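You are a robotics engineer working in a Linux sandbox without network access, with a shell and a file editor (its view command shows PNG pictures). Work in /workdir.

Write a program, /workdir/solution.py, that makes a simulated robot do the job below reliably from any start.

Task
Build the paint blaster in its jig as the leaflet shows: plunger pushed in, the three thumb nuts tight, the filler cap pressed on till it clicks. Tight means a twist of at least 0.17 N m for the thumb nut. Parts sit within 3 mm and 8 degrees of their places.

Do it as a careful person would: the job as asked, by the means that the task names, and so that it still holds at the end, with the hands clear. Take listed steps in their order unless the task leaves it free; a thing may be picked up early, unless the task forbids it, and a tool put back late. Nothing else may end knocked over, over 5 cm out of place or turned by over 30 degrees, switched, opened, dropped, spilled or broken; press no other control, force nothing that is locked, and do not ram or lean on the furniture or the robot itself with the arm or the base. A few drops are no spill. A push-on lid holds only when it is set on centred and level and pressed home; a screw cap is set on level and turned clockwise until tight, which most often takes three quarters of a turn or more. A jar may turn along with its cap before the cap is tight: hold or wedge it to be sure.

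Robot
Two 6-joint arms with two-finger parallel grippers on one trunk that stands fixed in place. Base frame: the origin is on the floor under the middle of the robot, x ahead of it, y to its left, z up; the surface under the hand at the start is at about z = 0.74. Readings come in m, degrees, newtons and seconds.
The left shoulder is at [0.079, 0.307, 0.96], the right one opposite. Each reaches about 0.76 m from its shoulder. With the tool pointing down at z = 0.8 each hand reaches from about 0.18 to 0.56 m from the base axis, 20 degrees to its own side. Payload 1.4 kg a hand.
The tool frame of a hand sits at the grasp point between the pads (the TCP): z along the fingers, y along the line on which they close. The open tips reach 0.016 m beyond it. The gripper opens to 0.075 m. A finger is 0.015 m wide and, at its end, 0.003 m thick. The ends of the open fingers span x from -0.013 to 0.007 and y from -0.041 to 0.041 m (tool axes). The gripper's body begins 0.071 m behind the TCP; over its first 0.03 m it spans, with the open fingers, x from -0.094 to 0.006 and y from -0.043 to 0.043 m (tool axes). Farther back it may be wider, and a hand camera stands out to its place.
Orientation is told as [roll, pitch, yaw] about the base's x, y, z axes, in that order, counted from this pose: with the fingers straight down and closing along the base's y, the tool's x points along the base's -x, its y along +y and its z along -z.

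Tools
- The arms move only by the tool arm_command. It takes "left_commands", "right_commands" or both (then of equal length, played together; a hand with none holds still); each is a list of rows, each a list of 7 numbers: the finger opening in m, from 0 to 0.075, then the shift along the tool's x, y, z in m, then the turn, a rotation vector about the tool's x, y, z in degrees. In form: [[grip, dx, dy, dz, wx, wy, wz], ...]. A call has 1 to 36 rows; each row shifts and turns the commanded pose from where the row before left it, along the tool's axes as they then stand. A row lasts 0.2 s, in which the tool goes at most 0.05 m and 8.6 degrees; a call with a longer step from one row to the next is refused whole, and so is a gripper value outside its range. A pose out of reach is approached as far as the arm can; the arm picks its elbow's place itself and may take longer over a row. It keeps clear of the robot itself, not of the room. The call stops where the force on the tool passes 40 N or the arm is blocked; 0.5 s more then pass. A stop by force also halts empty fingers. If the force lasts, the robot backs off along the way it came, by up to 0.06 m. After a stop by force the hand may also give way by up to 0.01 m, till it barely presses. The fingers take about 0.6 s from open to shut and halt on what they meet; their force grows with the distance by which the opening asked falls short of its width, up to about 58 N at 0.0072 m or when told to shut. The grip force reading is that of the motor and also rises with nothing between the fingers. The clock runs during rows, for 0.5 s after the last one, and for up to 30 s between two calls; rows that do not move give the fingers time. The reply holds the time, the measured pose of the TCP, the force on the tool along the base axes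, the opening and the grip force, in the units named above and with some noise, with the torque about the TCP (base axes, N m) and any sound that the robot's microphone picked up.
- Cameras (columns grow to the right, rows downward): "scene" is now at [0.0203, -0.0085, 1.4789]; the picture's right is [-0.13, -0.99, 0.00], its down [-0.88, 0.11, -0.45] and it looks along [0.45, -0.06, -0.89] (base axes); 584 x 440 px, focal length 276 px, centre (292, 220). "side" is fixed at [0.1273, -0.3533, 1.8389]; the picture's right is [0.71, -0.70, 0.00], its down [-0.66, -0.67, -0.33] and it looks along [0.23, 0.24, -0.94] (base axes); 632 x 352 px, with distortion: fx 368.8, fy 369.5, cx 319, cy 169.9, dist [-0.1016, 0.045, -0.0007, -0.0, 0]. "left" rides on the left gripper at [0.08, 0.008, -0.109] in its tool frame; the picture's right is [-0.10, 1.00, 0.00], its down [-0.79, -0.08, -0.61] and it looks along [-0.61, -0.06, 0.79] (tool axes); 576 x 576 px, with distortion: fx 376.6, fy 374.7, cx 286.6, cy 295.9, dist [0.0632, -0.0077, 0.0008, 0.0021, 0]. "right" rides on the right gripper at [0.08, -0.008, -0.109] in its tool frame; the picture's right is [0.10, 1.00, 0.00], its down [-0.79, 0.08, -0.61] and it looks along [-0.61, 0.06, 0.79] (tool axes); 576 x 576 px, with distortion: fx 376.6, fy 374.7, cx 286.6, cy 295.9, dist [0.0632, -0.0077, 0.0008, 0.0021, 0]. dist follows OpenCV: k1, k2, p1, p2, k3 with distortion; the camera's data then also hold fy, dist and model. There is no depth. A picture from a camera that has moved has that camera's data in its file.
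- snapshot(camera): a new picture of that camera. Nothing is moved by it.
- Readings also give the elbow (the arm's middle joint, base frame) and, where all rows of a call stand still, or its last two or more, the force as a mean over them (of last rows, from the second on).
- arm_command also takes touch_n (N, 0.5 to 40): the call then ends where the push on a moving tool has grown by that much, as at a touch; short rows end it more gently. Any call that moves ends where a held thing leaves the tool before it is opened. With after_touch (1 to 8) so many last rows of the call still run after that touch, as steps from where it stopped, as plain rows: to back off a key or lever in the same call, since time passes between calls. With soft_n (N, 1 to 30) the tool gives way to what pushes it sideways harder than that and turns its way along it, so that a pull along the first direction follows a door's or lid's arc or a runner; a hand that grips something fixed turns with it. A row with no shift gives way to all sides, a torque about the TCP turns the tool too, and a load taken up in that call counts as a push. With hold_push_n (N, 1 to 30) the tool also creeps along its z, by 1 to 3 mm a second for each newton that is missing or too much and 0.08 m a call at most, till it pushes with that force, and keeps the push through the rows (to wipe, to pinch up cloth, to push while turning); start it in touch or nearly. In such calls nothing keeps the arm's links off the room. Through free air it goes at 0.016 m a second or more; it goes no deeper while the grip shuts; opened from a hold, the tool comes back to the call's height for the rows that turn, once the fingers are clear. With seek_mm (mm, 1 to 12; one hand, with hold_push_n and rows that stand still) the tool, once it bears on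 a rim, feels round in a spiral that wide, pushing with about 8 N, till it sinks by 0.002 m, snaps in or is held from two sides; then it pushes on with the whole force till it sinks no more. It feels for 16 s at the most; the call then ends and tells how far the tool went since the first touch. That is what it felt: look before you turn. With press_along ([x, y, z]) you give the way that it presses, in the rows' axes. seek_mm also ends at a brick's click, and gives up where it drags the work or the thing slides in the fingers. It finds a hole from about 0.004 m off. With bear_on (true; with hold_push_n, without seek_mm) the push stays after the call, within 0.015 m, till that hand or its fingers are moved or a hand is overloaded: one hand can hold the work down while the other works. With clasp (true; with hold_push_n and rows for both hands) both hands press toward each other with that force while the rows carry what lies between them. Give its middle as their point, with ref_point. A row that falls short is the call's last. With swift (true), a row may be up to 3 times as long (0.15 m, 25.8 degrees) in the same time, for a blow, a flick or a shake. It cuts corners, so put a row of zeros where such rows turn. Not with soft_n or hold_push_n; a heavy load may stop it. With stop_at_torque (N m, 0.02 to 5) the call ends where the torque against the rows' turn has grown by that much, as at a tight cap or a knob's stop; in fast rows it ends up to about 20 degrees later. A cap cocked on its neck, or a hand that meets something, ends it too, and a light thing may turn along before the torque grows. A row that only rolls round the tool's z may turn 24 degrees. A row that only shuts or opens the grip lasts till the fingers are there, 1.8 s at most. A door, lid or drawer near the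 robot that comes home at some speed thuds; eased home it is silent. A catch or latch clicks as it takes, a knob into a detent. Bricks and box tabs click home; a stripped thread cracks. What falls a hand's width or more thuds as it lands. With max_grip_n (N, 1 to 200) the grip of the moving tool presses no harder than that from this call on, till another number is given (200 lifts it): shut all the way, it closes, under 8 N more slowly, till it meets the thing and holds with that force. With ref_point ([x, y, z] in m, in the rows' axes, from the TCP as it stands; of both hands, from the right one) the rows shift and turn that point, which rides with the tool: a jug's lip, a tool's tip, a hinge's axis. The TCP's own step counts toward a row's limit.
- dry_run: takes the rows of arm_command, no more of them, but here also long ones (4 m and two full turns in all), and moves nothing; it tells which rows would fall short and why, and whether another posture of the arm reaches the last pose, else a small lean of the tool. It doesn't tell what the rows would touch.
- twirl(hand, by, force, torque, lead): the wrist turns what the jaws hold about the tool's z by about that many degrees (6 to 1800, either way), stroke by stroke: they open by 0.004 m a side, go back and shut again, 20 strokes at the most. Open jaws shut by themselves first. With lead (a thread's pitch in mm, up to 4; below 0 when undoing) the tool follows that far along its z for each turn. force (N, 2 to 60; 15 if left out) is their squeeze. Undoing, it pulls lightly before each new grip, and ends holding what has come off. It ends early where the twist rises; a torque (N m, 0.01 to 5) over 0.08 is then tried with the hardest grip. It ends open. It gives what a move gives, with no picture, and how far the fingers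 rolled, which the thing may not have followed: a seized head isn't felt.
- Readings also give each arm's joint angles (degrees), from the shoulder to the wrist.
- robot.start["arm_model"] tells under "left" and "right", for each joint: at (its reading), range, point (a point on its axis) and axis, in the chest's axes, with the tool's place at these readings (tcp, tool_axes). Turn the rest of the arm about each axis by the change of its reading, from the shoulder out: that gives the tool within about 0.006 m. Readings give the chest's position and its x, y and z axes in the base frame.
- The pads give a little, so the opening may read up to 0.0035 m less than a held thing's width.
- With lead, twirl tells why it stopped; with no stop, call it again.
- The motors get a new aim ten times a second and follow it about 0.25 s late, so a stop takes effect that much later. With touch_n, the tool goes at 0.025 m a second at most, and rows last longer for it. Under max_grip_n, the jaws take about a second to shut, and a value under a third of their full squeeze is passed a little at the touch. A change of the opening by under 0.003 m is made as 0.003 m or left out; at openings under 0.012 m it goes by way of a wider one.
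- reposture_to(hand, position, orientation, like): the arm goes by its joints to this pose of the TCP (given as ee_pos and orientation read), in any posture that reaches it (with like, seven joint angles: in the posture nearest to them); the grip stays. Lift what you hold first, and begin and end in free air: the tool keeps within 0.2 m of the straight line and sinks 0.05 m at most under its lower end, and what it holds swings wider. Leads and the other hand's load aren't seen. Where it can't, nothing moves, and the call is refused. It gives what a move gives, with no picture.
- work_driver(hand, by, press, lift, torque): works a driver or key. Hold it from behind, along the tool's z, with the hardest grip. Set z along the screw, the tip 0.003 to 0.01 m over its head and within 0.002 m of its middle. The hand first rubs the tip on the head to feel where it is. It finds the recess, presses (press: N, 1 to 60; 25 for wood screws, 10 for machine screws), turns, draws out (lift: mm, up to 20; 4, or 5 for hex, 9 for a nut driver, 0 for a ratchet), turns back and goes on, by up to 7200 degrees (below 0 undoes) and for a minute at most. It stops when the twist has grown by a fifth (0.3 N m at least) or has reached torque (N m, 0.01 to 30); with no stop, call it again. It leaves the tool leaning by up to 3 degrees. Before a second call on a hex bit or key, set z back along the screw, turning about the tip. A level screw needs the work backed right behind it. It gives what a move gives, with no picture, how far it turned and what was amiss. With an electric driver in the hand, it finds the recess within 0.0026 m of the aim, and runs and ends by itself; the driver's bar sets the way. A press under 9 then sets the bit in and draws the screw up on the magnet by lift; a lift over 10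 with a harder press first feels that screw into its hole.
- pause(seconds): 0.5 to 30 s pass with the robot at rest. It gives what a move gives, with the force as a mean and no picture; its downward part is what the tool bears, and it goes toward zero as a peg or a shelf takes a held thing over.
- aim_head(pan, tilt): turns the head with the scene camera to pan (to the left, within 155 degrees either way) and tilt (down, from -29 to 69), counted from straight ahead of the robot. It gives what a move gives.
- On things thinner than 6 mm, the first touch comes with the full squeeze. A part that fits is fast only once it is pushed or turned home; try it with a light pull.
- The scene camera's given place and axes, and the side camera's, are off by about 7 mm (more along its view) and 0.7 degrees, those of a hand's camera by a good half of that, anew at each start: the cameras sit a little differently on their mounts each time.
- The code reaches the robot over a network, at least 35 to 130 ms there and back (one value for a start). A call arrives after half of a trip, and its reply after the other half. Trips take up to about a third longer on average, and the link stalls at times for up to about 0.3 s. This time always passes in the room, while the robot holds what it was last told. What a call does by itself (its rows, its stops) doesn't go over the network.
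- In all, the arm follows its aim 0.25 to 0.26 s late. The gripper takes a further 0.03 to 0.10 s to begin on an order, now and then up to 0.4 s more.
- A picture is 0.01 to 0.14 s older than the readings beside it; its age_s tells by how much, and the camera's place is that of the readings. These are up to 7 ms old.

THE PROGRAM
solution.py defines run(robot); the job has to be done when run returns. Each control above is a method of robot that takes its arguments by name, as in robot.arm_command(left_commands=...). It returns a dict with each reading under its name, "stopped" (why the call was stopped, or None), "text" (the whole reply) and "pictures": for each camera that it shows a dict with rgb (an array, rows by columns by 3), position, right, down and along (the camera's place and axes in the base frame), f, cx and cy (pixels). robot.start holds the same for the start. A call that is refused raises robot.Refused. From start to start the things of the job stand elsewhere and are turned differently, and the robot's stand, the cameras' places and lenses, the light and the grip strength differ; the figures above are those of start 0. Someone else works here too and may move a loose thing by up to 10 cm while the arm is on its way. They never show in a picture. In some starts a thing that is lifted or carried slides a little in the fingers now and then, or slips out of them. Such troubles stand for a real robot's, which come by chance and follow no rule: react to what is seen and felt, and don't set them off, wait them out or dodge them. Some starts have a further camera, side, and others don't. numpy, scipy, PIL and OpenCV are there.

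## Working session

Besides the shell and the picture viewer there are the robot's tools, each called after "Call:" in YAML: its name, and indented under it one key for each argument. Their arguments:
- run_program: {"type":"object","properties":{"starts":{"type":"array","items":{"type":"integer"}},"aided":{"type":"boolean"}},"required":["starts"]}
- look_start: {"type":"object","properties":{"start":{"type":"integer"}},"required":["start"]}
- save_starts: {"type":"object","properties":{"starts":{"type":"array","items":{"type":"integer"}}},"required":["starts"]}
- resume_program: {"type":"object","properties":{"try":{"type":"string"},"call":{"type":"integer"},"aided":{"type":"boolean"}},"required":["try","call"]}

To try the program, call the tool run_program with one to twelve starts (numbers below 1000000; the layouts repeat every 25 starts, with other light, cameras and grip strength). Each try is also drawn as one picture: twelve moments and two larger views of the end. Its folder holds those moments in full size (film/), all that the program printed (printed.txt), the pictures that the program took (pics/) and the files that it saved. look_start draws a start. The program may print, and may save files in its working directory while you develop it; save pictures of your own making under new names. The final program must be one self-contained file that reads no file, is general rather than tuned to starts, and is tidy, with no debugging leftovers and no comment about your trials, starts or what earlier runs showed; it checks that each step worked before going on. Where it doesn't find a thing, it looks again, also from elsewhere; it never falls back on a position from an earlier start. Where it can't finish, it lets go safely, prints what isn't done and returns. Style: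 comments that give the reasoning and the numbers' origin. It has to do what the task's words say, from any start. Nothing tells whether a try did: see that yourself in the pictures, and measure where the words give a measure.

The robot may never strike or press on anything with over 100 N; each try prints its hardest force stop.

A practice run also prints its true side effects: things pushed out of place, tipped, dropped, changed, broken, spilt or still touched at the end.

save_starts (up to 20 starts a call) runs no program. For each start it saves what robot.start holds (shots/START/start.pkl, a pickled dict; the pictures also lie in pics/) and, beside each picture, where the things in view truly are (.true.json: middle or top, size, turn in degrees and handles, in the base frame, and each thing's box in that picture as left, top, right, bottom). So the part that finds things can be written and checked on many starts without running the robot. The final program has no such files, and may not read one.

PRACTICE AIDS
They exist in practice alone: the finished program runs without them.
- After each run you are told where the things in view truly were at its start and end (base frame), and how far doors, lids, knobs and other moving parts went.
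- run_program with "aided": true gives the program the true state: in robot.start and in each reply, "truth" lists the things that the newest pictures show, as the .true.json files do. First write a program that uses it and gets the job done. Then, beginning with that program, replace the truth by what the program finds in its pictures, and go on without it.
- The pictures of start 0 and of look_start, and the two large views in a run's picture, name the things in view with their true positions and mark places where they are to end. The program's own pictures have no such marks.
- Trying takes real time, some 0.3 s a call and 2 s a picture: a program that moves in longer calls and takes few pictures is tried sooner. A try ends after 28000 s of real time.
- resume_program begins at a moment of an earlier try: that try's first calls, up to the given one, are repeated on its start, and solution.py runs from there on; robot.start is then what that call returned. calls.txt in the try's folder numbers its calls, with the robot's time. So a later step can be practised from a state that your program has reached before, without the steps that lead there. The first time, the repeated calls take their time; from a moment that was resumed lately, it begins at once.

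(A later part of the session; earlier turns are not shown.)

```bash
cd /workdir; cat src/a_geom.py src/b_vision.py src/c_models.py
```

```text
import collections
import contextlib
import functools
import itertools

import cv2
import numpy as np
from scipy.spatial.transform import Rotation

# ---------------------------------------------------------------------------------------------
# Geometry. All lengths are in mm and all poses are 4 x 4 matrices; only Arm talks in metres.
# ---------------------------------------------------------------------------------------------
X, Y, Z = np.eye(3)


def unit(v):
    v = np.asarray(v, float)
    return v / np.maximum(np.linalg.norm(v, axis=-1, keepdims=True), 1e-12)


def rot(v):
    """Rotation matrix of a rotation vector in radians."""
    return cv2.Rodrigues(np.array(v, float))[0]


def rotvec(R):
    return Rotation.from_matrix(R[:3, :3]).as_rotvec()


def pose(R=None, p=(0, 0, 0)):
    T = np.eye(4)
    T[:3, 3] = p
    if R is not None:
        T[:3, :3] = R
    return T


def shift(x=0.0, y=0.0, z=0.0):
    return pose(None, (x, y, z))


def turn(axis, degrees):
    return pose(rot(unit(axis) * np.radians(degrees)))


def flat(x, y, z, yaw):
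    return shift(x, y, z) @ turn(Z, yaw)


def inv(T):
    return pose(T[:3, :3].T, -T[:3, :3].T @ T[:3, 3])


def apply(T, P):
    return np.asarray(P, float) @ T[:3, :3].T + T[:3, 3]


def twist(v):
    """The pose of a small motion: a shift in mm, then a rotation vector in radians."""
    return pose(rot(v[3:]), v[:3])


def untwist(T):
    return np.r_[T[:3, 3], rotvec(T)]


def yaw_of(T):
    return np.degrees(np.arctan2(T[1, 0], T[0, 0]))


def tilt_of(T):
    return np.degrees(np.arccos(np.clip(T[2, 2], -1, 1)))


def wrap(degrees, period=360.0):
    return (degrees + period / 2) % period - period / 2


def gap(A, B):
    """Distance in mm and angle in degrees between two poses."""
    d = untwist(inv(A) @ B)
    return np.linalg.norm(d[:3]), np.degrees(np.linalg.norm(d[3:]))


def square_up(R):
    u, _, vt = np.linalg.svd(np.array(R, float))
    return u @ vt


# A solid is convex and given as a stack of rings of points: an array (rings, corners, 3).
def prism(outline, z0, z1):
    o = np.array(outline, float)
    return np.array([np.c_[o, np.full(len(o), z)] for z in (z0, z1)])


def box(x0, x1, y0, y1, z0, z1):
    return prism([(x0, y0), (x1, y0), (x1, y1), (x0, y1)], z0, z1)


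def lathe(x, y, profile, n=16, phase=0.0):
    """Round solid about a vertical axis; the profile lists (radius, height)."""
    a = (np.arange(n) + phase) * 2 * np.pi / n
    return np.array([np.c_[x + r * np.cos(a), y + r * np.sin(a), np.full(n, z)] for r, z in profile])


def post(x, y, r, z0, z1, n=16):
    return lathe(x, y, [(r, z0), (r, z1)], n)


def along_x(solid):
    """Lay a solid down, so that its z becomes x (and its x, y become y, z)."""
    return solid[..., [2, 0, 1]]


def inset(outline, d):
    o = np.array(outline, float)
    t = unit(np.roll(o, -1, 0) - o)
    n = np.c_[-t[:, 1], t[:, 0]]
    m = np.roll(n, 1, 0)
    return o + d * (n + m) / (1 + (n * m).sum(1))[:, None]


def walls(outline, thick, z0, z1, notches=()):
    """Walls inside an anticlockwise outline. A notch is (side, axis, from, to, sill height)."""
    o, i = np.array(outline, float), inset(outline, thick)
    out = []
    for k in range(len(o)):
        k1 = (k + 1) % len(o)
        a, b = o[k], i[k]
        for _, axis, c0, c1, sill in [n for n in notches if n[0] == k]:
            for c, top in ((c0, z1), (c1, sill)):
                a1, b1 = a.copy(), b.copy()
                a1[axis] = b1[axis] = c
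                out.append(prism([a, a1, b1, b], z0, top))
                a, b = a1, b1
        out.append(prism([a, o[k1], i[k1], b], z0, z1))
    return out


def pocket(x, y, dx, dy, z0, z1, thick, yaw=0.0):
    """Low walls round an opening of dx by dy with its middle at x, y."""
    a, b = dx / 2 + thick, dy / 2 + thick
    return [apply(flat(x, y, 0, yaw), s) for s in walls([(-a, -b), (a, -b), (a, b), (-a, b)], thick, z0, z1)]
# ---------------------------------------------------------------------------------------------
# Vision: bodies are modelled as convex solids, and their edges are laid over the pictures.
# ---------------------------------------------------------------------------------------------
# Colours of upward faces as the cameras show them (RGB). They only predict the sign and the hue
# of the step across an edge. The last number is 0 where the brightness can't be foretold: metal
# mirrors the lamps, and white plastic is brighter or darker than the table as the shadows fall.
PAINTS = {
    'table': (178, 174, 160, 1), 'wood': (225, 185, 125, 1), 'teal': (35, 160, 148, 1),
    'blue': (45, 80, 205, 1), 'purple': (115, 45, 165, 1), 'white': (225, 220, 203, 0),
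    'orange': (240, 115, 35, 1), 'red': (220, 45, 40, 1), 'pink': (240, 75, 135, 1),
    'yellow': (235, 205, 40, 1), 'black': (50, 50, 50, 1), 'hole': (10, 10, 10, 1),
    'metal': (125, 122, 118, 0), 'rod': (80, 80, 80, 1), 'finger': (48, 47, 44, 1),
}
PAINT_INDEX = {name: i for i, name in enumerate(PAINTS)}
PAINT_RGB = np.array([v[:3] for v in PAINTS.values()], float)
PAINT_SURE = np.array([v[3] for v in PAINTS.values()], bool)
# Brightness and two hue axes of the log of RGB. Shadows shift only the first.
OPPONENT = np.array([[1 / 3, 1 / 3, 1 / 3], [0.8, -0.8, 0], [0.5, 0.5, -1.0]], np.float32)


def tones(rgb):
    return np.log(np.asarray(rgb, np.float32) + 25) @ OPPONENT.T


def disc(d):
    return cv2.getStructuringElement(cv2.MORPH_ELLIPSE, (int(d) | 1,) * 2)


# The clearances in mm that are told apart; below zero, bodies overlap.
MARGINS = (-2, 0, 1, 2, 3, 4, 6, 9, 13, 18, 25)


class Shape:
    """A body made of convex solids, with points along all its edges."""

    def __init__(self, items, step=2.0, rough=False):
        """items: (solid, name of its paint) pairs. A rough body is known by its texture alone."""
        verts, planes, edges = [], [], []
        for solid, _ in items:
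            k, n = solid.shape[:2]
            idx = np.arange(k * n).reshape(k, n) + sum(map(len, verts))
            mid = solid.mean((0, 1))
            nxt = np.roll(solid, -1, 1)
            side = np.cross(nxt[1:] - solid[:-1], solid[1:] - nxt[:-1]).reshape(-1, 3)
            caps = [np.cross(solid[r] - mid, nxt[r] - mid).sum(0) for r in (0, -1)]
            at = np.vstack([((solid[1:] + nxt[:-1]) / 2).reshape(-1, 3), solid[0].mean(0), solid[-1].mean(0)])
            normal = unit(np.vstack([side] + caps))
            normal *= np.where(((at - mid) * normal).sum(1) < 0, -1, 1)[:, None]
            f0 = sum(map(len, planes))
            face = np.arange((k - 1) * n).reshape(k - 1, n) + f0
            rings = np.vstack([np.full(n, f0 + (k - 1) * n), face, np.full(n, f0 + (k - 1) * n + 1)])
            for parts in ((idx, np.roll(idx, -1, 1), rings[:-1], rings[1:]),
                          (idx[:-1], idx[1:], np.roll(face, 1, 1), face)):
                edges.append(np.stack([a.ravel() for a in np.broadcast_arrays(*parts, len(verts))], 1))
            planes.append(np.c_[normal, -(at * normal).sum(1)])
            verts.append(solid.reshape(-1, 3))
        self.items, self.rough, self.cell = items, rough, step / 2.5
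        self.paint = np.array([PAINT_INDEX[name] for _, name in items])
        self.verts, self.planes = np.vstack(verts), np.vstack(planes)
        self.faces = np.array([len(p) for p in planes])
        self.first_face = np.cumsum(self.faces) - self.faces
        self.first_vert = np.cumsum([0] + [len(v) for v in verts[:-1]])
        self.middle = (self.verts.min(0) + self.verts.max(0)) / 2
        self.radius = np.linalg.norm(self.verts - self.middle, axis=1).max()
        e = np.vstack(edges)
        length = np.linalg.norm(self.verts[e[:, 1]] - self.verts[e[:, 0]], axis=1)
        e, length = e[length > 0.3], length[length > 0.3]
        count = np.maximum(1, np.round(length / step)).astype(int)
        self.frac = np.concatenate([(np.arange(c) + 0.5) / c for c in count])
        e, self.share = np.repeat(e, count, 0), np.repeat(length / count, count)
        a, b = self.verts[e[:, 0]], self.verts[e[:, 1]]
        self.ends, self.owner = e[:, :2], e[:, 4]
        self.points, self.tangents = a + (b - a) * self.frac[:, None], unit(b - a)
        self.n1, self.n2 = self.planes[e[:, 2], :3], self.planes[e[:, 3], :3]
        # Faces that meet at under 35 degrees are facets of something round: no crease shows.
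        self.sharp = (self.n1 * self.n2).sum(1) < 0.82

    def depth_of(self, P):
        """How deep the points lie in the body; below zero outside, never more than they are away."""
        d = P @ self.planes[:, :3].T + self.planes[:, 3]
        return -np.maximum.reduceat(d, self.first_face, 1).min(1)

    def skin(self):
        """Points all over the surface, about a twelfth of each solid's size apart."""
        out = []
        for solid, _ in self.items:
            apart = max(1.5, np.ptp(solid, axis=(0, 1)).max() / 12)
            ends = [np.broadcast_to(ring.mean(0), solid[:1].shape) for ring in (solid[0], solid[-1])]
            P = np.concatenate([ends[0], solid, ends[1]])
            # First from ring to ring, then round each ring.
            for closed in (False, True):
                P = np.concatenate([np.linspace(a, b, int(np.abs(b - a).max() / apart) + 1, endpoint=False)
                                    for a, b in zip(P, np.roll(P, -1, 0) if closed else P[1:])]).swapaxes(0, 1)
            P = P.reshape(-1, 3)
            out.append(P[np.unique(np.round(P / apart * 1.5), axis=0, return_index=True)[1]])
        return np.vstack(out + [self.verts])

    def roofs(self):
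        """A map of the body's height, grown by each of the margins, and the place of its first cell."""
        corner = self.verts.min(0)[:2] - MARGINS[-1] - 2 * self.cell
        size = np.ceil((self.verts.max(0)[:2] + MARGINS[-1] + 2 * self.cell - corner) / self.cell).astype(int)
        grid = corner + self.cell * (np.indices(size).reshape(2, -1).T + 0.5)
        # Seen from 100 m above, the rays are as good as parallel.
        above, rays = pose(np.diag([1, -1, -1]), (0, 0, 1e5)), np.c_[grid * (1e-5, -1e-5), np.ones(len(grid))]
        depth = np.concatenate([cast([(self, above)], some)[0] for some in np.array_split(rays, 16)])
        roof = np.maximum(1e5 - depth, -1e3).reshape(size).astype(np.float32)
        return np.dstack([(cv2.dilate if m > 0 else cv2.erode)(roof, disc(2 * round(abs(m) / self.cell))) + m
                          for m in MARGINS]), corner

    def roof_at(self, P):
        roofs, corner = self.roofs
        i, j = np.clip((P[:, :2] - corner) / self.cell, 0, np.array(roofs.shape[:2]) - 1).astype(int).T
        return roofs[i, j]

    def room(self, P):
        """The largest margin that the points keep from the body as they come down on it from above."""
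        P = P[P[:, 2] < self.verts[:, 2].max() + MARGINS[-1]]
        free = (self.roof_at(P) < P[:, 2:]).all(0).sum()
        return MARGINS[free - 1] if free else -5


def cast(bodies, rays):
    """First hits of camera rays (z = 1) on (shape, pose in the camera) pairs.

    Gives the depth, the face's normal, the paint and the index of the body (-1: none).
    """
    depth, normal = np.full(len(rays), np.inf), np.zeros((len(rays), 3))
    paint, who = np.zeros(len(rays), int), np.full(len(rays), -1)
    for index, (shape, T) in enumerate(bodies):
        V = apply(T, shape.verts)
        uv = V[:, :2] / np.maximum(V[:, 2:], 1e-3)
        lo, hi = np.minimum.reduceat(uv, shape.first_vert), np.maximum.reduceat(uv, shape.first_vert)
        near = np.nonzero(((rays[:, :2] >= lo.min(0)) & (rays[:, :2] <= hi.max(0))).all(1))[0]
        u, v = rays[near, :1], rays[near, 1:2]
        r, s = np.nonzero((u >= lo[:, 0]) & (u <= hi[:, 0]) & (v >= lo[:, 1]) & (v <= hi[:, 1]))
        if not len(r):
            continue
        r, count = near[r], shape.faces[s]
        start = np.cumsum(count) - count
        face = np.repeat(shape.first_face[s] - start, count) + np.arange(count.sum())
        n = shape.planes[:, :3] @ T[:3, :3].T
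        d = shape.planes[:, 3] - n @ T[:3, 3]
        rate = n[face, 0] * np.repeat(rays[r, 0], count) + n[face, 1] * np.repeat(rays[r, 1], count) + n[face, 2]
        t = -d[face] / np.where(np.abs(rate) < 1e-9, 1e-9, rate)
        inward = rate <= -1e-9
        enter = np.maximum.reduceat(np.where(inward, t, -np.inf), start)
        leave = np.minimum.reduceat(np.where(inward, np.inf, t), start)
        entry = np.maximum.reduceat(np.where(t == np.repeat(enter, count), face, 0), start)
        hit = np.nonzero((enter < leave) & (enter > 0) & (enter < depth[r]))[0]
        hit = hit[np.argsort(-enter[hit])]
        depth[r[hit]], normal[r[hit]] = enter[hit], n[entry[hit]]
        paint[r[hit]], who[r[hit]] = shape.paint[s[hit]], index
    return depth, normal, paint, who


class Picture:
    """One picture with its lens. `cam` is the camera's pose: as told at first, then as corrected."""

    def __init__(self, data):
        self.rgb = np.asarray(data['rgb'])
        self.size = np.array(self.rgb.shape[1::-1])
        self.f = np.array([data['f'], data.get('fy') or data['f']], float)
        self.c = np.array([data['cx'], data['cy']], float)
        self.dist = np.zeros(5) if data.get('dist') is None else np.array(data['dist'], float)
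        axes = np.array([data['right'], data['down'], data['along']], float).T
        self.cam = self.told = pose(square_up(axes), np.array(data['position']) * 1000)

    def project(self, P):
        """Pixels of points given in the camera's frame."""
        z = np.maximum(P[..., 2], 1)
        x, y = P[..., 0] / z, P[..., 1] / z
        r = np.minimum(x * x + y * y, 2.5)
        k1, k2, p1, p2, k3 = self.dist
        g = 1 + r * (k1 + r * (k2 + r * k3))
        return np.stack([x * g + 2 * p1 * x * y + p2 * (r + 2 * x * x),
                         y * g + p1 * (r + 2 * y * y) + 2 * p2 * x * y], -1) * self.f + self.c

    def pixels(self, P):
        return self.project(apply(inv(self.cam), P))

    def rays(self, px):
        K = np.array([[self.f[0], 0, self.c[0]], [0, self.f[1], self.c[1]], [0, 0, 1]])
        xy = cv2.undistortPoints(np.array(px, float).reshape(-1, 1, 2), K, self.dist).reshape(-1, 2)
        return np.c_[xy, np.ones(len(xy))]

    def on_level(self, px, z):
        """Where the pixels' rays meet the level z."""
        r = self.rays(px) @ self.cam[:3, :3].T
        return self.cam[:3, 3] + r * ((z - self.cam[2, 3]) / np.minimum(r[:, 2:], -1e-3))

    def inside(self, px, margin=3):
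        return ((px > margin) & (px < self.size - 1 - margin)).all(-1)

    def scale(self, p):
        """Pixels to the mm at a point."""
        return self.f[0] / max(apply(inv(self.cam), p)[2], 20)

    @functools.lru_cache(8)
    def layer(self, blur, pitch=0):
        """The picture smoothed; with a pitch in pixels, bright just where it has stripes that fine."""
        image = self.rgb.astype(np.float32)
        if pitch:
< truncated lines 348-514 >
... for fit in fits:
        doubt = np.pad(0.015 ** 2 * np.outer(fit.sight, fit.sight) + mm ** 2 * np.eye(3), (0, 3))
        share = np.linalg.inv(np.eye(6) + fit.info @ doubt)
        info = info + share @ fit.info
        pull = pull + share @ (fit.info + fit.prior_info) @ untwist(inv(F) @ fit.T @ inv(prior) @ F)
    return F @ twist(np.linalg.solve(info, pull)) @ inv(F) @ prior


def search(pic, shape, T, radius, turns, others=(), count=4, pivot=None, level=True):
    """The likeliest poses of a body that lies as at T, but shifted, turned and, unless level, a little tilted."""
    middle = apply(T, shape.middle if pivot is None else pivot)
    scale = pic.scale(middle)
    # The grid is a 15th of the body's radius wide, but between 1.3 and 5 pixels.
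    cell = np.clip(shape.radius * scale / 15, 1.3, 5)
    steps = np.arange(-round(radius * scale / cell), round(radius * scale / cell) + 1) * cell / scale
    grid = np.array([(x, y, 0) for x in steps for y in steps if np.hypot(x, y) <= radius + 1])
    eye, found, slopes = inv(pic.cam), [], None
    for angle in turns:
        B = shift(*middle) @ turn(Z, angle) @ shift(*-middle) @ T
        edges = Edges(pic, shape, B, most=160)
        if len(edges.index) < 8:
            continue
        if slopes is None:
            blur = round(cell * 0.6, 1)
            slopes = np.dstack(np.gradient(tones(pic.layer(blur, edges.pitch)) * (blur / 0.6) ** 0.5, axis=(1, 0)))
        n = edges.lay(B)[1].astype(np.float32)[:, None]
        px = pic.project(apply(eye @ B, shape.points[edges.index])[:, None] + grid @ eye[:3, :3].T)
        g = slopes[tuple(np.clip(px + 0.5, 0, pic.size - 1).astype(int).T[::-1].swapaxes(1, 2))]
        like = edges.likeness(g[..., :3] * n[..., :1] + g[..., 3:] * n[..., 1:])
        stray = edges.likeness(g[..., :3] * n[..., 1:] - g[..., 3:] * n[..., :1])
        # A step counts if it runs along the edge, not across it.
        vote = like ** 2 / (like ** 2 + 6 * stray ** 2 + 0.04 ** 2) * pic.inside(px)
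        score = edges.weight @ vote / edges.weight.sum()
        for k in np.argsort(-score)[:12]:
            found.append((score[k], shift(*grid[k]) @ B))
    best = []
    for _, B in sorted(found, key=lambda f: -f[0]):
        if all(np.abs(apply(B, shape.verts) - apply(C, shape.verts)).max() > 3.5 * cell / scale for C in best):
            best.append(B)
            if len(best) == count:
                break
    spread = spread_of((6, 6, 1.5), (0.7, 0.7, 8)) if level else spread_of((6, 6, 4), 8)
    return [Fit(pic, shape, B, spread, (1.7 if level else 3) * cell, others, most=250) for B in best]


def patches(mask):
    """The pixels of each connected patch of a mask, the largest first."""
    count, labels, stats, _ = cv2.connectedComponentsWithStats(mask.astype(np.uint8))
    return [np.argwhere(labels == k)[:, ::-1] for k in 1 + np.argsort(-stats[1:count, 4]) if stats[k, 4] >= 12]


def hued(pic, paint, table):
    """A mask of the pixels in that paint. The hue is counted from the table's, which undoes a colour cast."""
    hue = tones(pic.layer(0.6))[..., 1:]
    hue = hue - np.median(hue[table], axis=0)
    like = (tones(PAINTS[paint][:3]) - tones(PAINTS['table'][:3]))[1:]
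    along = hue @ like / (like @ like)
    # The nearest two paints, yellow and orange, are 21 degrees of hue apart.
    same = (along > 0.45) & (along < 1.9) & (hue @ unit(like) > np.cos(np.radians(19)) * np.linalg.norm(hue, axis=2))
    return cv2.morphologyEx(same.astype(np.uint8), cv2.MORPH_OPEN, disc(3)) > 0
# ---------------------------------------------------------------------------------------------
# The things. Their sizes are measured from close pictures of the kit and of the grippers.
# ---------------------------------------------------------------------------------------------
TABLE = 740.0       # the world's z is counted so that the table is here; each arm is calibrated to it
BOARD = 8.0         # thickness of the jig's board
AXIS = 17.0         # height above the board of the axis that the inner parts share


def painted(paint, *solids):
    return [(solid, paint) for solid in solids]


def rod(y, z, profile, n=16):
    """Round solid along x; the profile lists (radius, x)."""
    return along_x(lathe(y, z, profile, n))


def hole(x, y, r, z):
    return post(x, y, r, z - 1, z + 0.1, 12)


# The blaster's frame: x toward the muzzle, y toward the tank, z up from the board, and the origin
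# at the lower rear corner of the body.
BODY = [(3.9, 0), (214.2, 0), (220, 5.8), (220, 64.7), (214.9, 69.8), (11.9, 69.8), (0, 57.9), (0, 3.9)]
HANDLE = [(4, -0.2), (-13.3, -74.4), (-8.4, -80.1), (19.7, -80.1), (26.9, -73.6), (43.6, -0.2)]
STUDS = [(16.8, 54.1), (206.2, 34.1), (8.8, -66.2)]


def jig_items(teal):
    """The board with its pegs, and the shell of these solids with its studs."""
    pegs = [(6, -86.7), (90, -7), (185.1, -6.7), (-6.6, 29.8), (40, 76.2), (185.1, 76.3), (226.5, 35.7)]
    return (painted('teal', *teal) + painted('black', *[post(x, y, 5.6, 0, 5, 12) for x, y in pegs])
            + painted('metal', *[post(x, y, 3.1, 31.5, 44, 12) for x, y in STUDS])
            + painted('wood', box(-30, 270, -98.3, 133.2, -BOARD, 0)))


def shell_solids():
    solids = [prism(BODY, 0, 2.9), prism(HANDLE, 0, 2.9), post(57.9, 13.5, 7.2, 2.9, 11)]
    solids += walls(BODY, 2.9, 2.9, 16, [(0, 0, 48.9, 66.9, 10.4), (2, 1, 15.2, 26.7, 12),
                                         (2, 1, 45.3, 58.5, 10.9), (4, 0, 97.7, 80.2, 8.8)])
    solids += walls(HANDLE, 2.9, 2.9, 16) + [post(89, y, 2.3, 2.9, 20.5, 12) for y in (19.9, 49.9)]
    solids += [post(x, y, 4.5, 2.9, 31.5) for x, y in STUDS]
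    # Pockets: middle, opening, turn, height of the floor and of the rim.
    for x, y, dx, dy, yaw, floor, rim in ((152.1, 20.9, 80.1, 28, 0, 3.1, 9), (147.1, 52, 73.8, 15.6, 0, 8.9, 12.3),
                                          (201.3, 52, 19.6, 17.7, 0, 7.6, 10.4), (37.9, 30, 21.6, 12.7, 0, 10.5, 16.1),
                                          (16.9, -31.3, 21.6, 41.7, -13, 3.1, 9.6)):
        solids += pocket(x, y, dx, dy, 2.9, rim, 3.3, yaw)
        solids.append(apply(flat(x, y, 0, yaw), box(-dx / 2, dx / 2, -dy / 2, dy / 2, 1, floor)))
    return solids


JIG = Shape(jig_items(shell_solids()) + painted('metal', post(57.9, 13.5, 1.8, 11, 27, 8)), 2.5)
# The leaflet leans back by 30 degrees; its frame is at the middle of its foot, x away from the reader.
LEAFLET = Shape(painted('white', apply(turn(Y, 30), box(0, 3, -210, 210, 0, 303))), 8)
# The corners of the table top; the jig is screwed to it.
TOP = np.array([(-520, -190), (775, 460)])
# The plate that the arms stand on, in the base frame. Going by its own readings, the robot also keeps
# its hands 16 mm off the plate's lower edge.
PLATE = Shape(painted('black', box(-100, 160, -450, 450, 800, 895)), 12), np.eye(4)
KEEP_OUT = Shape(painted('black', box(-100, 176, -450, 450, 800, 850)), 12), np.eye(4)

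# A finger in the tool frame: z, far edge (the near edge is x = 6), inner and outer face from the pad.
FINGER = [(16, -4.9, 0, 2.8), (4, -15.9, 0, 4.9), (-8, -26.7, 0.55, 6.8), (-22, -39.3, 1.4, 11.9),
          (-36, -52.6, 2.1, 18.5), (-54, -85, 2.1, 27), (-68, -100, 2.1, 27)]


@functools.cache
def hand_shape(opening, pieces='fingers roots body wrist'):
    """The gripper at that opening in whole mm, or some pieces of it."""
    solids = {'fingers': [], 'roots': [], 'body': [box(-96, 6, -52, 52, -96, -65)],
              'wrist': [apply(shift(87, 0, -119) @ turn(Y, -37.6), box(-13, 13, -22, 22, -13, 13)),
                        box(-14, 85, -14, 14, -122, -110), post(-44, 0, 32, -130, -96, 8),
                        post(-44, 0, 85, -210, -130, 8)]}
    for s in (1, -1):
        rings = np.array([[(x, s * (opening / 2 + y), z) for x, y in ((far, a), (6, a), (6, b), (far, b))]
                          for z, far, a, b in FINGER])
        for k in range(len(rings) - 1):
            solids['fingers' if k < 4 else 'roots'].append(rings[k:k + 2])
    return Shape(painted('finger', *[s for name in pieces.split() for s in solids[name]]),
                 4 if 'wrist' in pieces else 2)


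class Kind:
    """A kind of part, in a frame that has z = 0 under it and its axes as in the blaster.

    seats: its places in the blaster. period: the turn after which it looks the same (0: round).
    grips: (x, y, direction of closing or None for any, width, height of the finger tips, height at
    which the pads should bear, shifts allowed along the pads). rim: how high it sits if it misses
    its seat. squeeze: the grip in N. lies: its pose on a level top.
    """

    def __init__(self, name, items, seats, period, grips, rim, squeeze=25, rough=False, lies=np.eye(4)):
        self.name, self.seats, self.period, self.grips = name, seats, period, grips
        self.rim, self.squeeze, self.lies = rim, squeeze, lies
        self.shape = Shape(items, 1.5 if np.ptp(np.vstack([s[0] for s, _ in items]), axis=0).max() < 120 else 3, rough)
        # The portion in the first paint is what shows as a patch: its middle, and its size, long side first.
        self.paint = items[0][1]
        V = np.vstack([s.reshape(-1, 3) for s, paint in items if paint == self.paint])
        self.patch, self.size = (V.min(0) + V.max(0)) / 2, np.r_[np.sort(np.ptp(V, axis=0)[:2])[::-1], np.ptp(V[:, 2])]


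def rounded_box(a, b, h, r):
    c = np.radians([90 * k + 30 * j for k in range(4) for j in range(4)])
    corner = np.repeat([(1, 1), (-1, 1), (-1, -1), (1, -1)], 4, 0) * (a - r, b - r)
    return np.array([np.c_[corner + r * max(np.cos(t), 0.01) * np.c_[np.cos(c), np.sin(c)],
                           np.full(16, (r if k < 4 else h - r) + r * np.sin(t))]
                     for k, t in enumerate(np.radians([-90, -60, -30, 0, 0, 30, 60, 90]))])


def spool(paint, half, flange, side, r):
    """A tube between two square flanges."""
    return painted(paint, rod(0, side, [(r, flange - half), (r, half - flange)], 20),
                   *[box(x, x + flange, -side, side, 0, 2 * side) for x in (-half, half - flange)])


def tank_items():
    # The body is a super-ellipsoid: a little fuller than an ellipsoid, seen from the side.
    t = np.radians(np.linspace(-82, 82, 12))
    body = lathe(0, 0, np.c_[np.cos(t) ** 0.72, np.sign(t) * np.abs(np.sin(t)) ** 0.72], 28)
    neck = apply(shift(-11.3, 0, 18) @ turn(Z, 90), rod(0, 0, [(7.9, -32.5), (7.9, -20)]))
    return painted('pink', body * (48, 25.9, 18.3) + (0, 0, 18), post(15.6, 0, 7.9, 18, 42), neck,
                   *[box(-22.4, -0.2, y, y + 3.7, 7.3, 28.7) for y in (-36.2, -28.5)])


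CHAMBER = Kind('air chamber', painted('blue', rounded_box(10.85, 21, 25.8, 4.5)), [flat(16.9, -31.3, 3, -13)], 180,
               [(0, 0, 0, 22, 14.5, 19, (0, -6, 6)), (0, 0, 90, 42, 14.5, 19, (0,))], 6.6)
VALVE = Kind('valve block',
             painted('purple', prism([(-15.1, -21.1), (-11.2, -25), (14.9, -25), (14.9, 25), (-11.2, 25),
                                      (-15.1, 21.1)], 0.7, 24.1))
             + painted('hole', hole(0, -15, 2.8, 24.1), hole(0, 15, 2.8, 24.1))
             + painted('metal', *[rod(y, 13.7, [(2.9, 14.9), (2.9, 19.4)], 12) for y in (-15, 15)]),
             [flat(89, 34.9, 3, 0)], 360, [(0, 0, 0, 30, 12, 18, (0,)), (0, 0, 90, 50, 14.5, 19, (0,))], 17.5)
CYLINDER = Kind('pump cylinder',
                spool('white', 40, 5.2, 14, 12.2) + painted('hole', rod(0, 14, [(5.5, 39), (5.5, 40.1)])),
                [flat(152.1, 20.9, 3, 0)], 360, [(0, 0, 90, 24.4, 11, 14, (0, -10, 10, -22, 22))], 6)
PLUNGER = Kind('plunger', painted('yellow', box(31.2, 48, -11, 11, 0, 22))
               + painted('rod', rod(0, 11, [(3.8, -48), (4.8, -47), (4.8, 31.2)])),
               [flat(197.5, 20.9, AXIS - 11, 0)], 360,
               [(39.6, 0, 90, 22, 5, 13, (0,)), (39.6, 0, 90, 22, 13, 17.5, (0,)),
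                (-5, 0, 90, 9.6, 7.5, 11, (0, -18, -33, 18))], 4, 40,
               lies=shift(z=8.5) @ turn(Y, -4.5) @ shift(z=-11))
KNOB = Shape(PLUNGER.shape.items[:1], 1)
NOZZLE = Kind('nozzle', painted('orange', box(-22.5, -3.1, -9, 9, 0, 18), rod(0, 9, [(5.7, -3.1), (5.7, 8.2)]),
                                rod(0, 9, [(8.8, 8.2), (8.8, 15.2), (4.6, 22.5)])),
              [flat(214.1, 52, 8, 0)], 360,
              [(0, 0, 0, 45, 4.5, 9, (0,)), (-12.8, 0, 90, 18, 8.5, 13, (0, -5, 5))], 2.5)
BARREL = Kind('barrel', spool('metal', 37, 4.8, 8, 6.1), [flat(147.1, 52, 9, 0)], 180,
              [(0, 0, 90, 12.2, 5.4, 8.5, (0, -10, 10))], 3.3)
SPRING = Kind('spring', painted('metal', rod(0, 6.5, [(6.7, -11), (6.7, 11)])), [flat(37.9, 30, 10.5, 0)], 180,
              [(0, 0, 0, 22, 6.3, 9, (0,)), (0, 0, 90, 13, 3, 6.5, (0,))], 5.6, 15, rough=True)
TRIGGER = Kind('trigger',
               painted('red', post(0, 0, 8.2, 0.4, 11.6),
                       *[prism(o, 0.4, 11.6) for o in ([(-5, 0), (5.7, 0), (3.1, 22), (-4.7, 22)],
                                                       [(-6, 0), (-6.1, -27.8), (1.7, -25.9), (6.8, 0)],
                                                       [(-6.1, -27.8), (1.9, -38.9), (7.7, -41), (1.7, -25.9)])])
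               + painted('hole', hole(0, 0, 2.4, 11.6)),
               [flat(57.9, 13.5, 11, 0)], 360,
               [(0, 0, 0, 16.4, 4.5, 8, (0, -2.5, 2.5)), (3.5, -9.5, 97, 64, 3.5, 7.5, (0,))], 16)
TANK = Kind('tank', tank_items(), [flat(100.3, 98.8, 0, 0)], 360,
            [(9, 0, 90, 49.5, 16.5, 18.5, (0, -4, 4, -8, 8)), (15.6, 0, None, 15.8, 37, 39.5, (0,))], 8, 40)
COVER = Kind('cover', painted('teal', prism(BODY, 0, 15.8), prism(HANDLE, 0, 15.8))
             + painted('yellow', box(48.6, 143.5, 24.4, 37.6, 15.8, 25.4))
             + painted('hole', *[hole(x, y, 3.5, 15.8) for x, y in STUDS])
             + painted('white', *[box(x, x + 4.1, 13.4, 59, 15, 16.1) for x in (157.7, 166.7, 175.7)]),
             [flat(0, 0, 16.5, 0)], 360, [(90, 31, 90, 15, 17.5, 22, (0, -12, 12))], 15, 55)
# Once the cover hides the shell's inside, the cameras go by this model of the two.
SHUT = Shape(jig_items([prism(BODY, 0, 32.3), prism(HANDLE, 0, 32.3)])
             + [(apply(COVER.seats[0], solid), paint) for solid, paint in COVER.shape.items[2:]], 2.5)
NUT = Kind('thumb nut', painted('black', post(0, 0, 11.7, 0.3, 10.6, 24)) + painted('hole', hole(0, 0, 3.3, 10.6)),
           [flat(x, y, 32, 0) for x, y in STUDS], 0, [(0, 0, None, 23.4, 2.5, 7, (0,))], 12)
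CAP = Kind('filler cap', painted('yellow', post(0, 0, 11.3, 0.6, 11.3, 24)), [TANK.seats[0] @ shift(15.6, 0, 34)], 0,
           [(0, 0, None, 23, 4.5, 8, (0,))], 8, 40)
# A wooden rest for the plunger and the spring, which has to stay where it is.
REST_TOP = 5.0
REST = Kind('plunger rest', painted('wood', box(-62, 62, -32, 32, 0, REST_TOP), box(31, 39, 6, 26, REST_TOP, 11),
                                    *pocket(0, -18, 23, 14, REST_TOP, 9, 2.5)), [], 360, [], 0)
# The leaflet's order, steps 2 to 10.
ORDER = [CHAMBER, VALVE, CYLINDER, PLUNGER, NOZZLE, BARREL, SPRING, TRIGGER, TANK, COVER, NUT, NUT, NUT, CAP]
```

```bash
cd /workdir; sed -n 200,375p src/b_vision.py
```

```text
    @functools.lru_cache(8)
    def layer(self, blur, pitch=0):
        """The picture smoothed; with a pitch in pixels, bright just where it has stripes that fine."""
        image = self.rgb.astype(np.float32)
        if pitch:
            grey = np.log(cv2.GaussianBlur(image.mean(2), (0, 0), 0.6) + 25)
            lines = np.maximum(*(cv2.morphologyEx(grey, op, disc(pitch * 0.8 + 2))
                                 for op in (cv2.MORPH_TOPHAT, cv2.MORPH_BLACKHAT)))
            # The shell's rims are as fine as the spring's coils, but teal.
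            lines *= tones(cv2.GaussianBlur(image, (0, 0), 0.6))[..., 1] > -0.3
            lines = cv2.morphologyEx(np.clip((lines - 0.06) / 0.1, 0, 1), cv2.MORPH_CLOSE, disc(pitch * 1.2))
            image = np.dstack([60 + 100 * cv2.morphologyEx(lines, cv2.MORPH_OPEN, disc(pitch * 1.6))] * 3)
        return cv2.GaussianBlur(image, (0, 0), blur)


def sample(image, px):
    px = px.astype(np.float32)
    return cv2.remap(image, px[..., 0], px[..., 1], cv2.INTER_LINEAR, borderMode=cv2.BORDER_REPLICATE)


class Edges:
    """The edge points of one body that should show in a picture, and the colour step across each."""

    def __init__(self, pic, shape, T, others=(), most=600):
        self.pic, self.shape = pic, shape
        # The turns of the spring are 3.4 mm apart.
        self.pitch = max(2, round(3.4 * pic.scale(apply(T, shape.middle)))) if shape.rough else 0
        eye = inv(pic.cam)
        bodies = [(s, eye @ B) for s, B in [(shape, T)] + list(others)]
        T, up = bodies[0][1], eye[:3, 2]
        sight = inv(T)[:3, 3] - shape.points
        a, b = (sight * shape.n1).sum(1) > 0, (sight * shape.n2).sum(1) > 0
        i = np.nonzero((a != b) | (a & shape.sharp))[0]
        P = apply(T, shape.points[i])
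        keep = pic.inside(pic.project(P)) & (P[:, 2] > 20) & (np.hypot(P[:, 0], P[:, 1]) < 1.55 * P[:, 2])
        thin = max(1.0, keep.sum() / most)
        self.framed = keep.mean() if len(keep) else 0.0
        keep = np.nonzero(keep)[0][np.arange(0, keep.sum() - 0.5, thin).astype(int)]
        i, P = i[keep], P[keep]
        # Two rays pass a hair to either side of each point and tell what is seen there.
        across = np.cross(P, shape.tangents[i] @ T[:3, :3].T)
        slant = np.linalg.norm(across, axis=1) / np.linalg.norm(P, axis=1)
        both = np.vstack([P + 0.06 * unit(across), P - 0.06 * unit(across)])
        depth, normal, paint, who = (v.reshape((2, len(i)) + v.shape[1:]) for v in cast(bodies, both / both[:, 2:]))
        # Light comes from above: upright faces get about a third of what level ones get.
        normal[who < 0] = up
        shade = 0.38 + 0.62 * np.clip(normal @ up, -0.2, 1)
        look = tones(PAINT_RGB[paint] * shade[..., None])
        step = look[0] - look[1]
        self.outline = paint[0] != paint[1]
        if shape.rough:
            step = np.outer((who[0] == 0) * 1.0 - (who[1] == 0), X)
        # Shadows change the brightness and not the hue, so the hue leads wherever it changes.
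        coloured = np.linalg.norm(step[:, 1:], axis=1) > 0.3
        sure = PAINT_SURE[paint].all(0) | (paint == PAINT_INDEX['white']).all(0) | shape.rough
        self.gain = np.where(coloured[:, None], (0.3, 1, 1), 1)
        step *= self.gain
        step[~sure, 0] = 0
        # Seen at under 17 degrees, a glossy side mirrors what lies at its foot. Then the foot doesn't
        # show, and the upper edge shows in colours that can't be foretold.
        mirror = ((np.abs((normal * unit(P)).sum(2)) < 0.3) & (np.abs(normal @ up) < 0.5) & (who == 0)).any(0) & shape.sharp[i]
        foot = mirror & self.outline & (np.abs(shape.tangents[i] @ T[:3, :3].T @ up) < 0.5)
        sure &= ~mirror
        self.signed = (coloured & ~mirror) | (sure & (np.linalg.norm(step, axis=1) > 0.15))
        self.step, self.index = unit(step), i
        # An outline between two paints is a true step; a crease is rounded and only shaded.
        self.weight = np.where(self.outline, 1.0, 0.5) * np.minimum(
            thin * shape.share[i] * slant * pic.f[0] / P[:, 2] / 4, 1.5)
        hidden = depth.max(0) < P[:, 2] - 1.0
        self.clear = self.framed * (1 - (hidden & (who > 0).any(0)).sum() / max(len(i), 1))
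        shows = self.signed | (~sure & (self.outline | ((normal[0] * normal[1]).sum(1) < 0.82)))
        own = (who == 0).any(0) & ((who == 0) | (depth > P[:, 2] - 1.0)).all(0)
        self.only(~hidden & ~foot & own & (slant > 0.2) & shows)

    def only(self, keep):
        for name in ('index', 'step', 'gain', 'signed', 'outline', 'weight'):
            setattr(self, name, getattr(self, name)[keep])
        return self

    def lay(self, T):
        """The points' pixels, the normals there, and how a pixel moves as its point moves in the body."""
        T = inv(self.pic.cam) @ T
        P = apply(T, self.shape.points[self.index])
        px = self.pic.project(P)
        slope = np.stack([self.pic.project(P + 0.05 * T[:3, k]) - px for k in range(3)], 2) / 0.05
        t = unit(np.einsum('nij,nj->ni', slope, self.shape.tangents[self.index]))
        return px, np.c_[-t[:, 1], t[:, 0]], slope

    def likeness(self, rise):
        """How much of each rise (points, places, tones) is of the kind that the point expects."""
        rise = rise * self.gain[:, None].astype(np.float32)
        along = np.maximum(np.einsum('nsc,nc->ns', rise, self.step.astype(np.float32)), 0)
        whole = np.sqrt(np.einsum('nsc,nsc->ns', rise, rise)) + 1e-6
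        # Edges between two greys are faint; they count from half the strength on.
        return np.where(self.signed[:, None], along ** 3 / whole ** 2, 2 * whole)

    def match(self, T, reach):
        """Offsets in pixels to the like steps in the picture, sought about `reach` pixels round.

        Also gives how sure each is (0 to 1) and how it changes as the point moves in the body's axes.
        """
        px, n, slope = self.lay(T)
        coarse = max(1, round(reach / 3))
        image = self.pic.layer(0.6 * coarse, self.pitch)
        half = round(2.5 * reach / coarse + 2)
        s = np.arange(-half, half + 0.1, 0.5) * coarse
        line, t = px[:, None] + n[:, None] * s[:, None], n[:, None, ::-1] * (1, -1)
        v = sum(sample(image, line + k * t) for k in (-1.2, 0, 1.2)) / 3
        # Steps are taken relative to one level for each line: a log would pull them to the dark side.
        level = v[:, np.abs(s) <= reach + 1.5].mean(1, keepdims=True) + 25
        g = self.likeness(((v[:, 2:] - v[:, :-2]) / level) @ OPPONENT.T)
        left, mid, right = g[:, :-2], g[:, 1:-1], g[:, 2:]
        at = s[2:-2] + 0.25 * coarse * (left - right) / np.minimum(left - 2 * mid + right, -1e-9)
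        # Each peak votes by its strength (a step of 6% a pixel counts half) and by its nearness.
        vote = np.where((mid >= left) & (mid > right), mid ** 2 / (mid ** 2 + 0.06 ** 2), 0)
        at = np.where(vote > 0, at, 0)
        vote *= np.exp(-0.5 * (at / reach) ** 2)
        total = np.maximum(vote.sum(1), 1e-9)
        offset = (vote * at).sum(1) / total
        spread = (vote * (at - offset[:, None]) ** 2).sum(1) / total
        sure = np.minimum(total, 1) / (1 + spread / (0.4 + 0.25 * reach ** 2))
        return offset, sure, np.einsum('ni,nij->nj', n, slope)


def spread_of(mm, degrees):
    """Six standard deviations, in the units of a twist."""
    return np.r_[np.broadcast_to(mm, 3), np.radians(np.broadcast_to(degrees, 3))]


class Fit:
    """Draws a body's edges onto those in a picture, from coarse to fine.

    The body is expected at `prior`, give or take `spread` along and about the axes of `frame`.
    T is the pose found, score the share of its edges that the picture bears out, and info the
    information that the picture gives on a twist in that frame.
    """

    def __init__(self, pic, shape, T, spread, reach, others=(), frame=None, prior=None, most=600):
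        prior = T if prior is None else prior
        F = shift(*apply(prior, shape.middle)) if frame is None else frame
        self.prior, self.frame, self.prior_info = prior, F, np.diag(spread ** -2.0)
        self.sight = apply(inv(F), pic.cam[:3, 3]) - apply(inv(F) @ prior, shape.middle)
        self.T, self.score, self.info, self.clear, self.length = T, 0.0, np.zeros((6, 6)), 0.0, 0.0
        for reach in [r for r in (24, 16, 11, 7.5, 5, 3.3, 2.2, 1.5) if r <= reach] + [1.0]:
            edges = Edges(pic, shape, self.T, others, most)
            if reach > 3 and edges.outline.sum() > 12:
                edges.only(edges.outline)
            if len(edges.index) < 6:
                self.score = 0.0
                return
            for _ in range(3):
                offset, sure, G = edges.match(self.T, reach)
                B = inv(F) @ self.T
                G = G @ B[:3, :3].T
                J = np.c_[G, np.cross(apply(B, shape.points[edges.index]), G)]
                # The points' errors aren't independent: one of unit weight is taken as good to a pixel.
                w = sure * edges.weight / max(1.0, reach / 2) ** 2
                self.info = J.T @ (J * w[:, None])
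                away = untwist(B @ inv(prior) @ F)
                d = np.linalg.solve(self.info + self.prior_info, J.T @ (w * offset) - away / spread ** 2)
                self.T = F @ twist(d) @ B
            self.score = np.average(sure, weights=edges.weight)
            self.clear, self.length = edges.clear, 4 * edges.weight.sum()


def blend(fits, mm=0.0):
    """The pose on which fits with one prior agree, if each camera's place is known to that many mm.

    Blur lets a small body's size tell its distance only to 1.5%, so no fit has much say along its sight.
    """
    F, prior, info, pull = fits[0].frame, fits[0].prior, fits[0].prior_info, 0
    for fit in fits:
        doubt = np.pad(0.015 ** 2 * np.outer(fit.sight, fit.sight) + mm ** 2 * np.eye(3), (0, 3))
        share = np.linalg.inv(np.eye(6) + fit.info @ doubt)
        info = info + share @ fit.info
        pull = pull + share @ (fit.info + fit.prior_info) @ untwist(inv(F) @ fit.T @ inv(prior) @ F)
```

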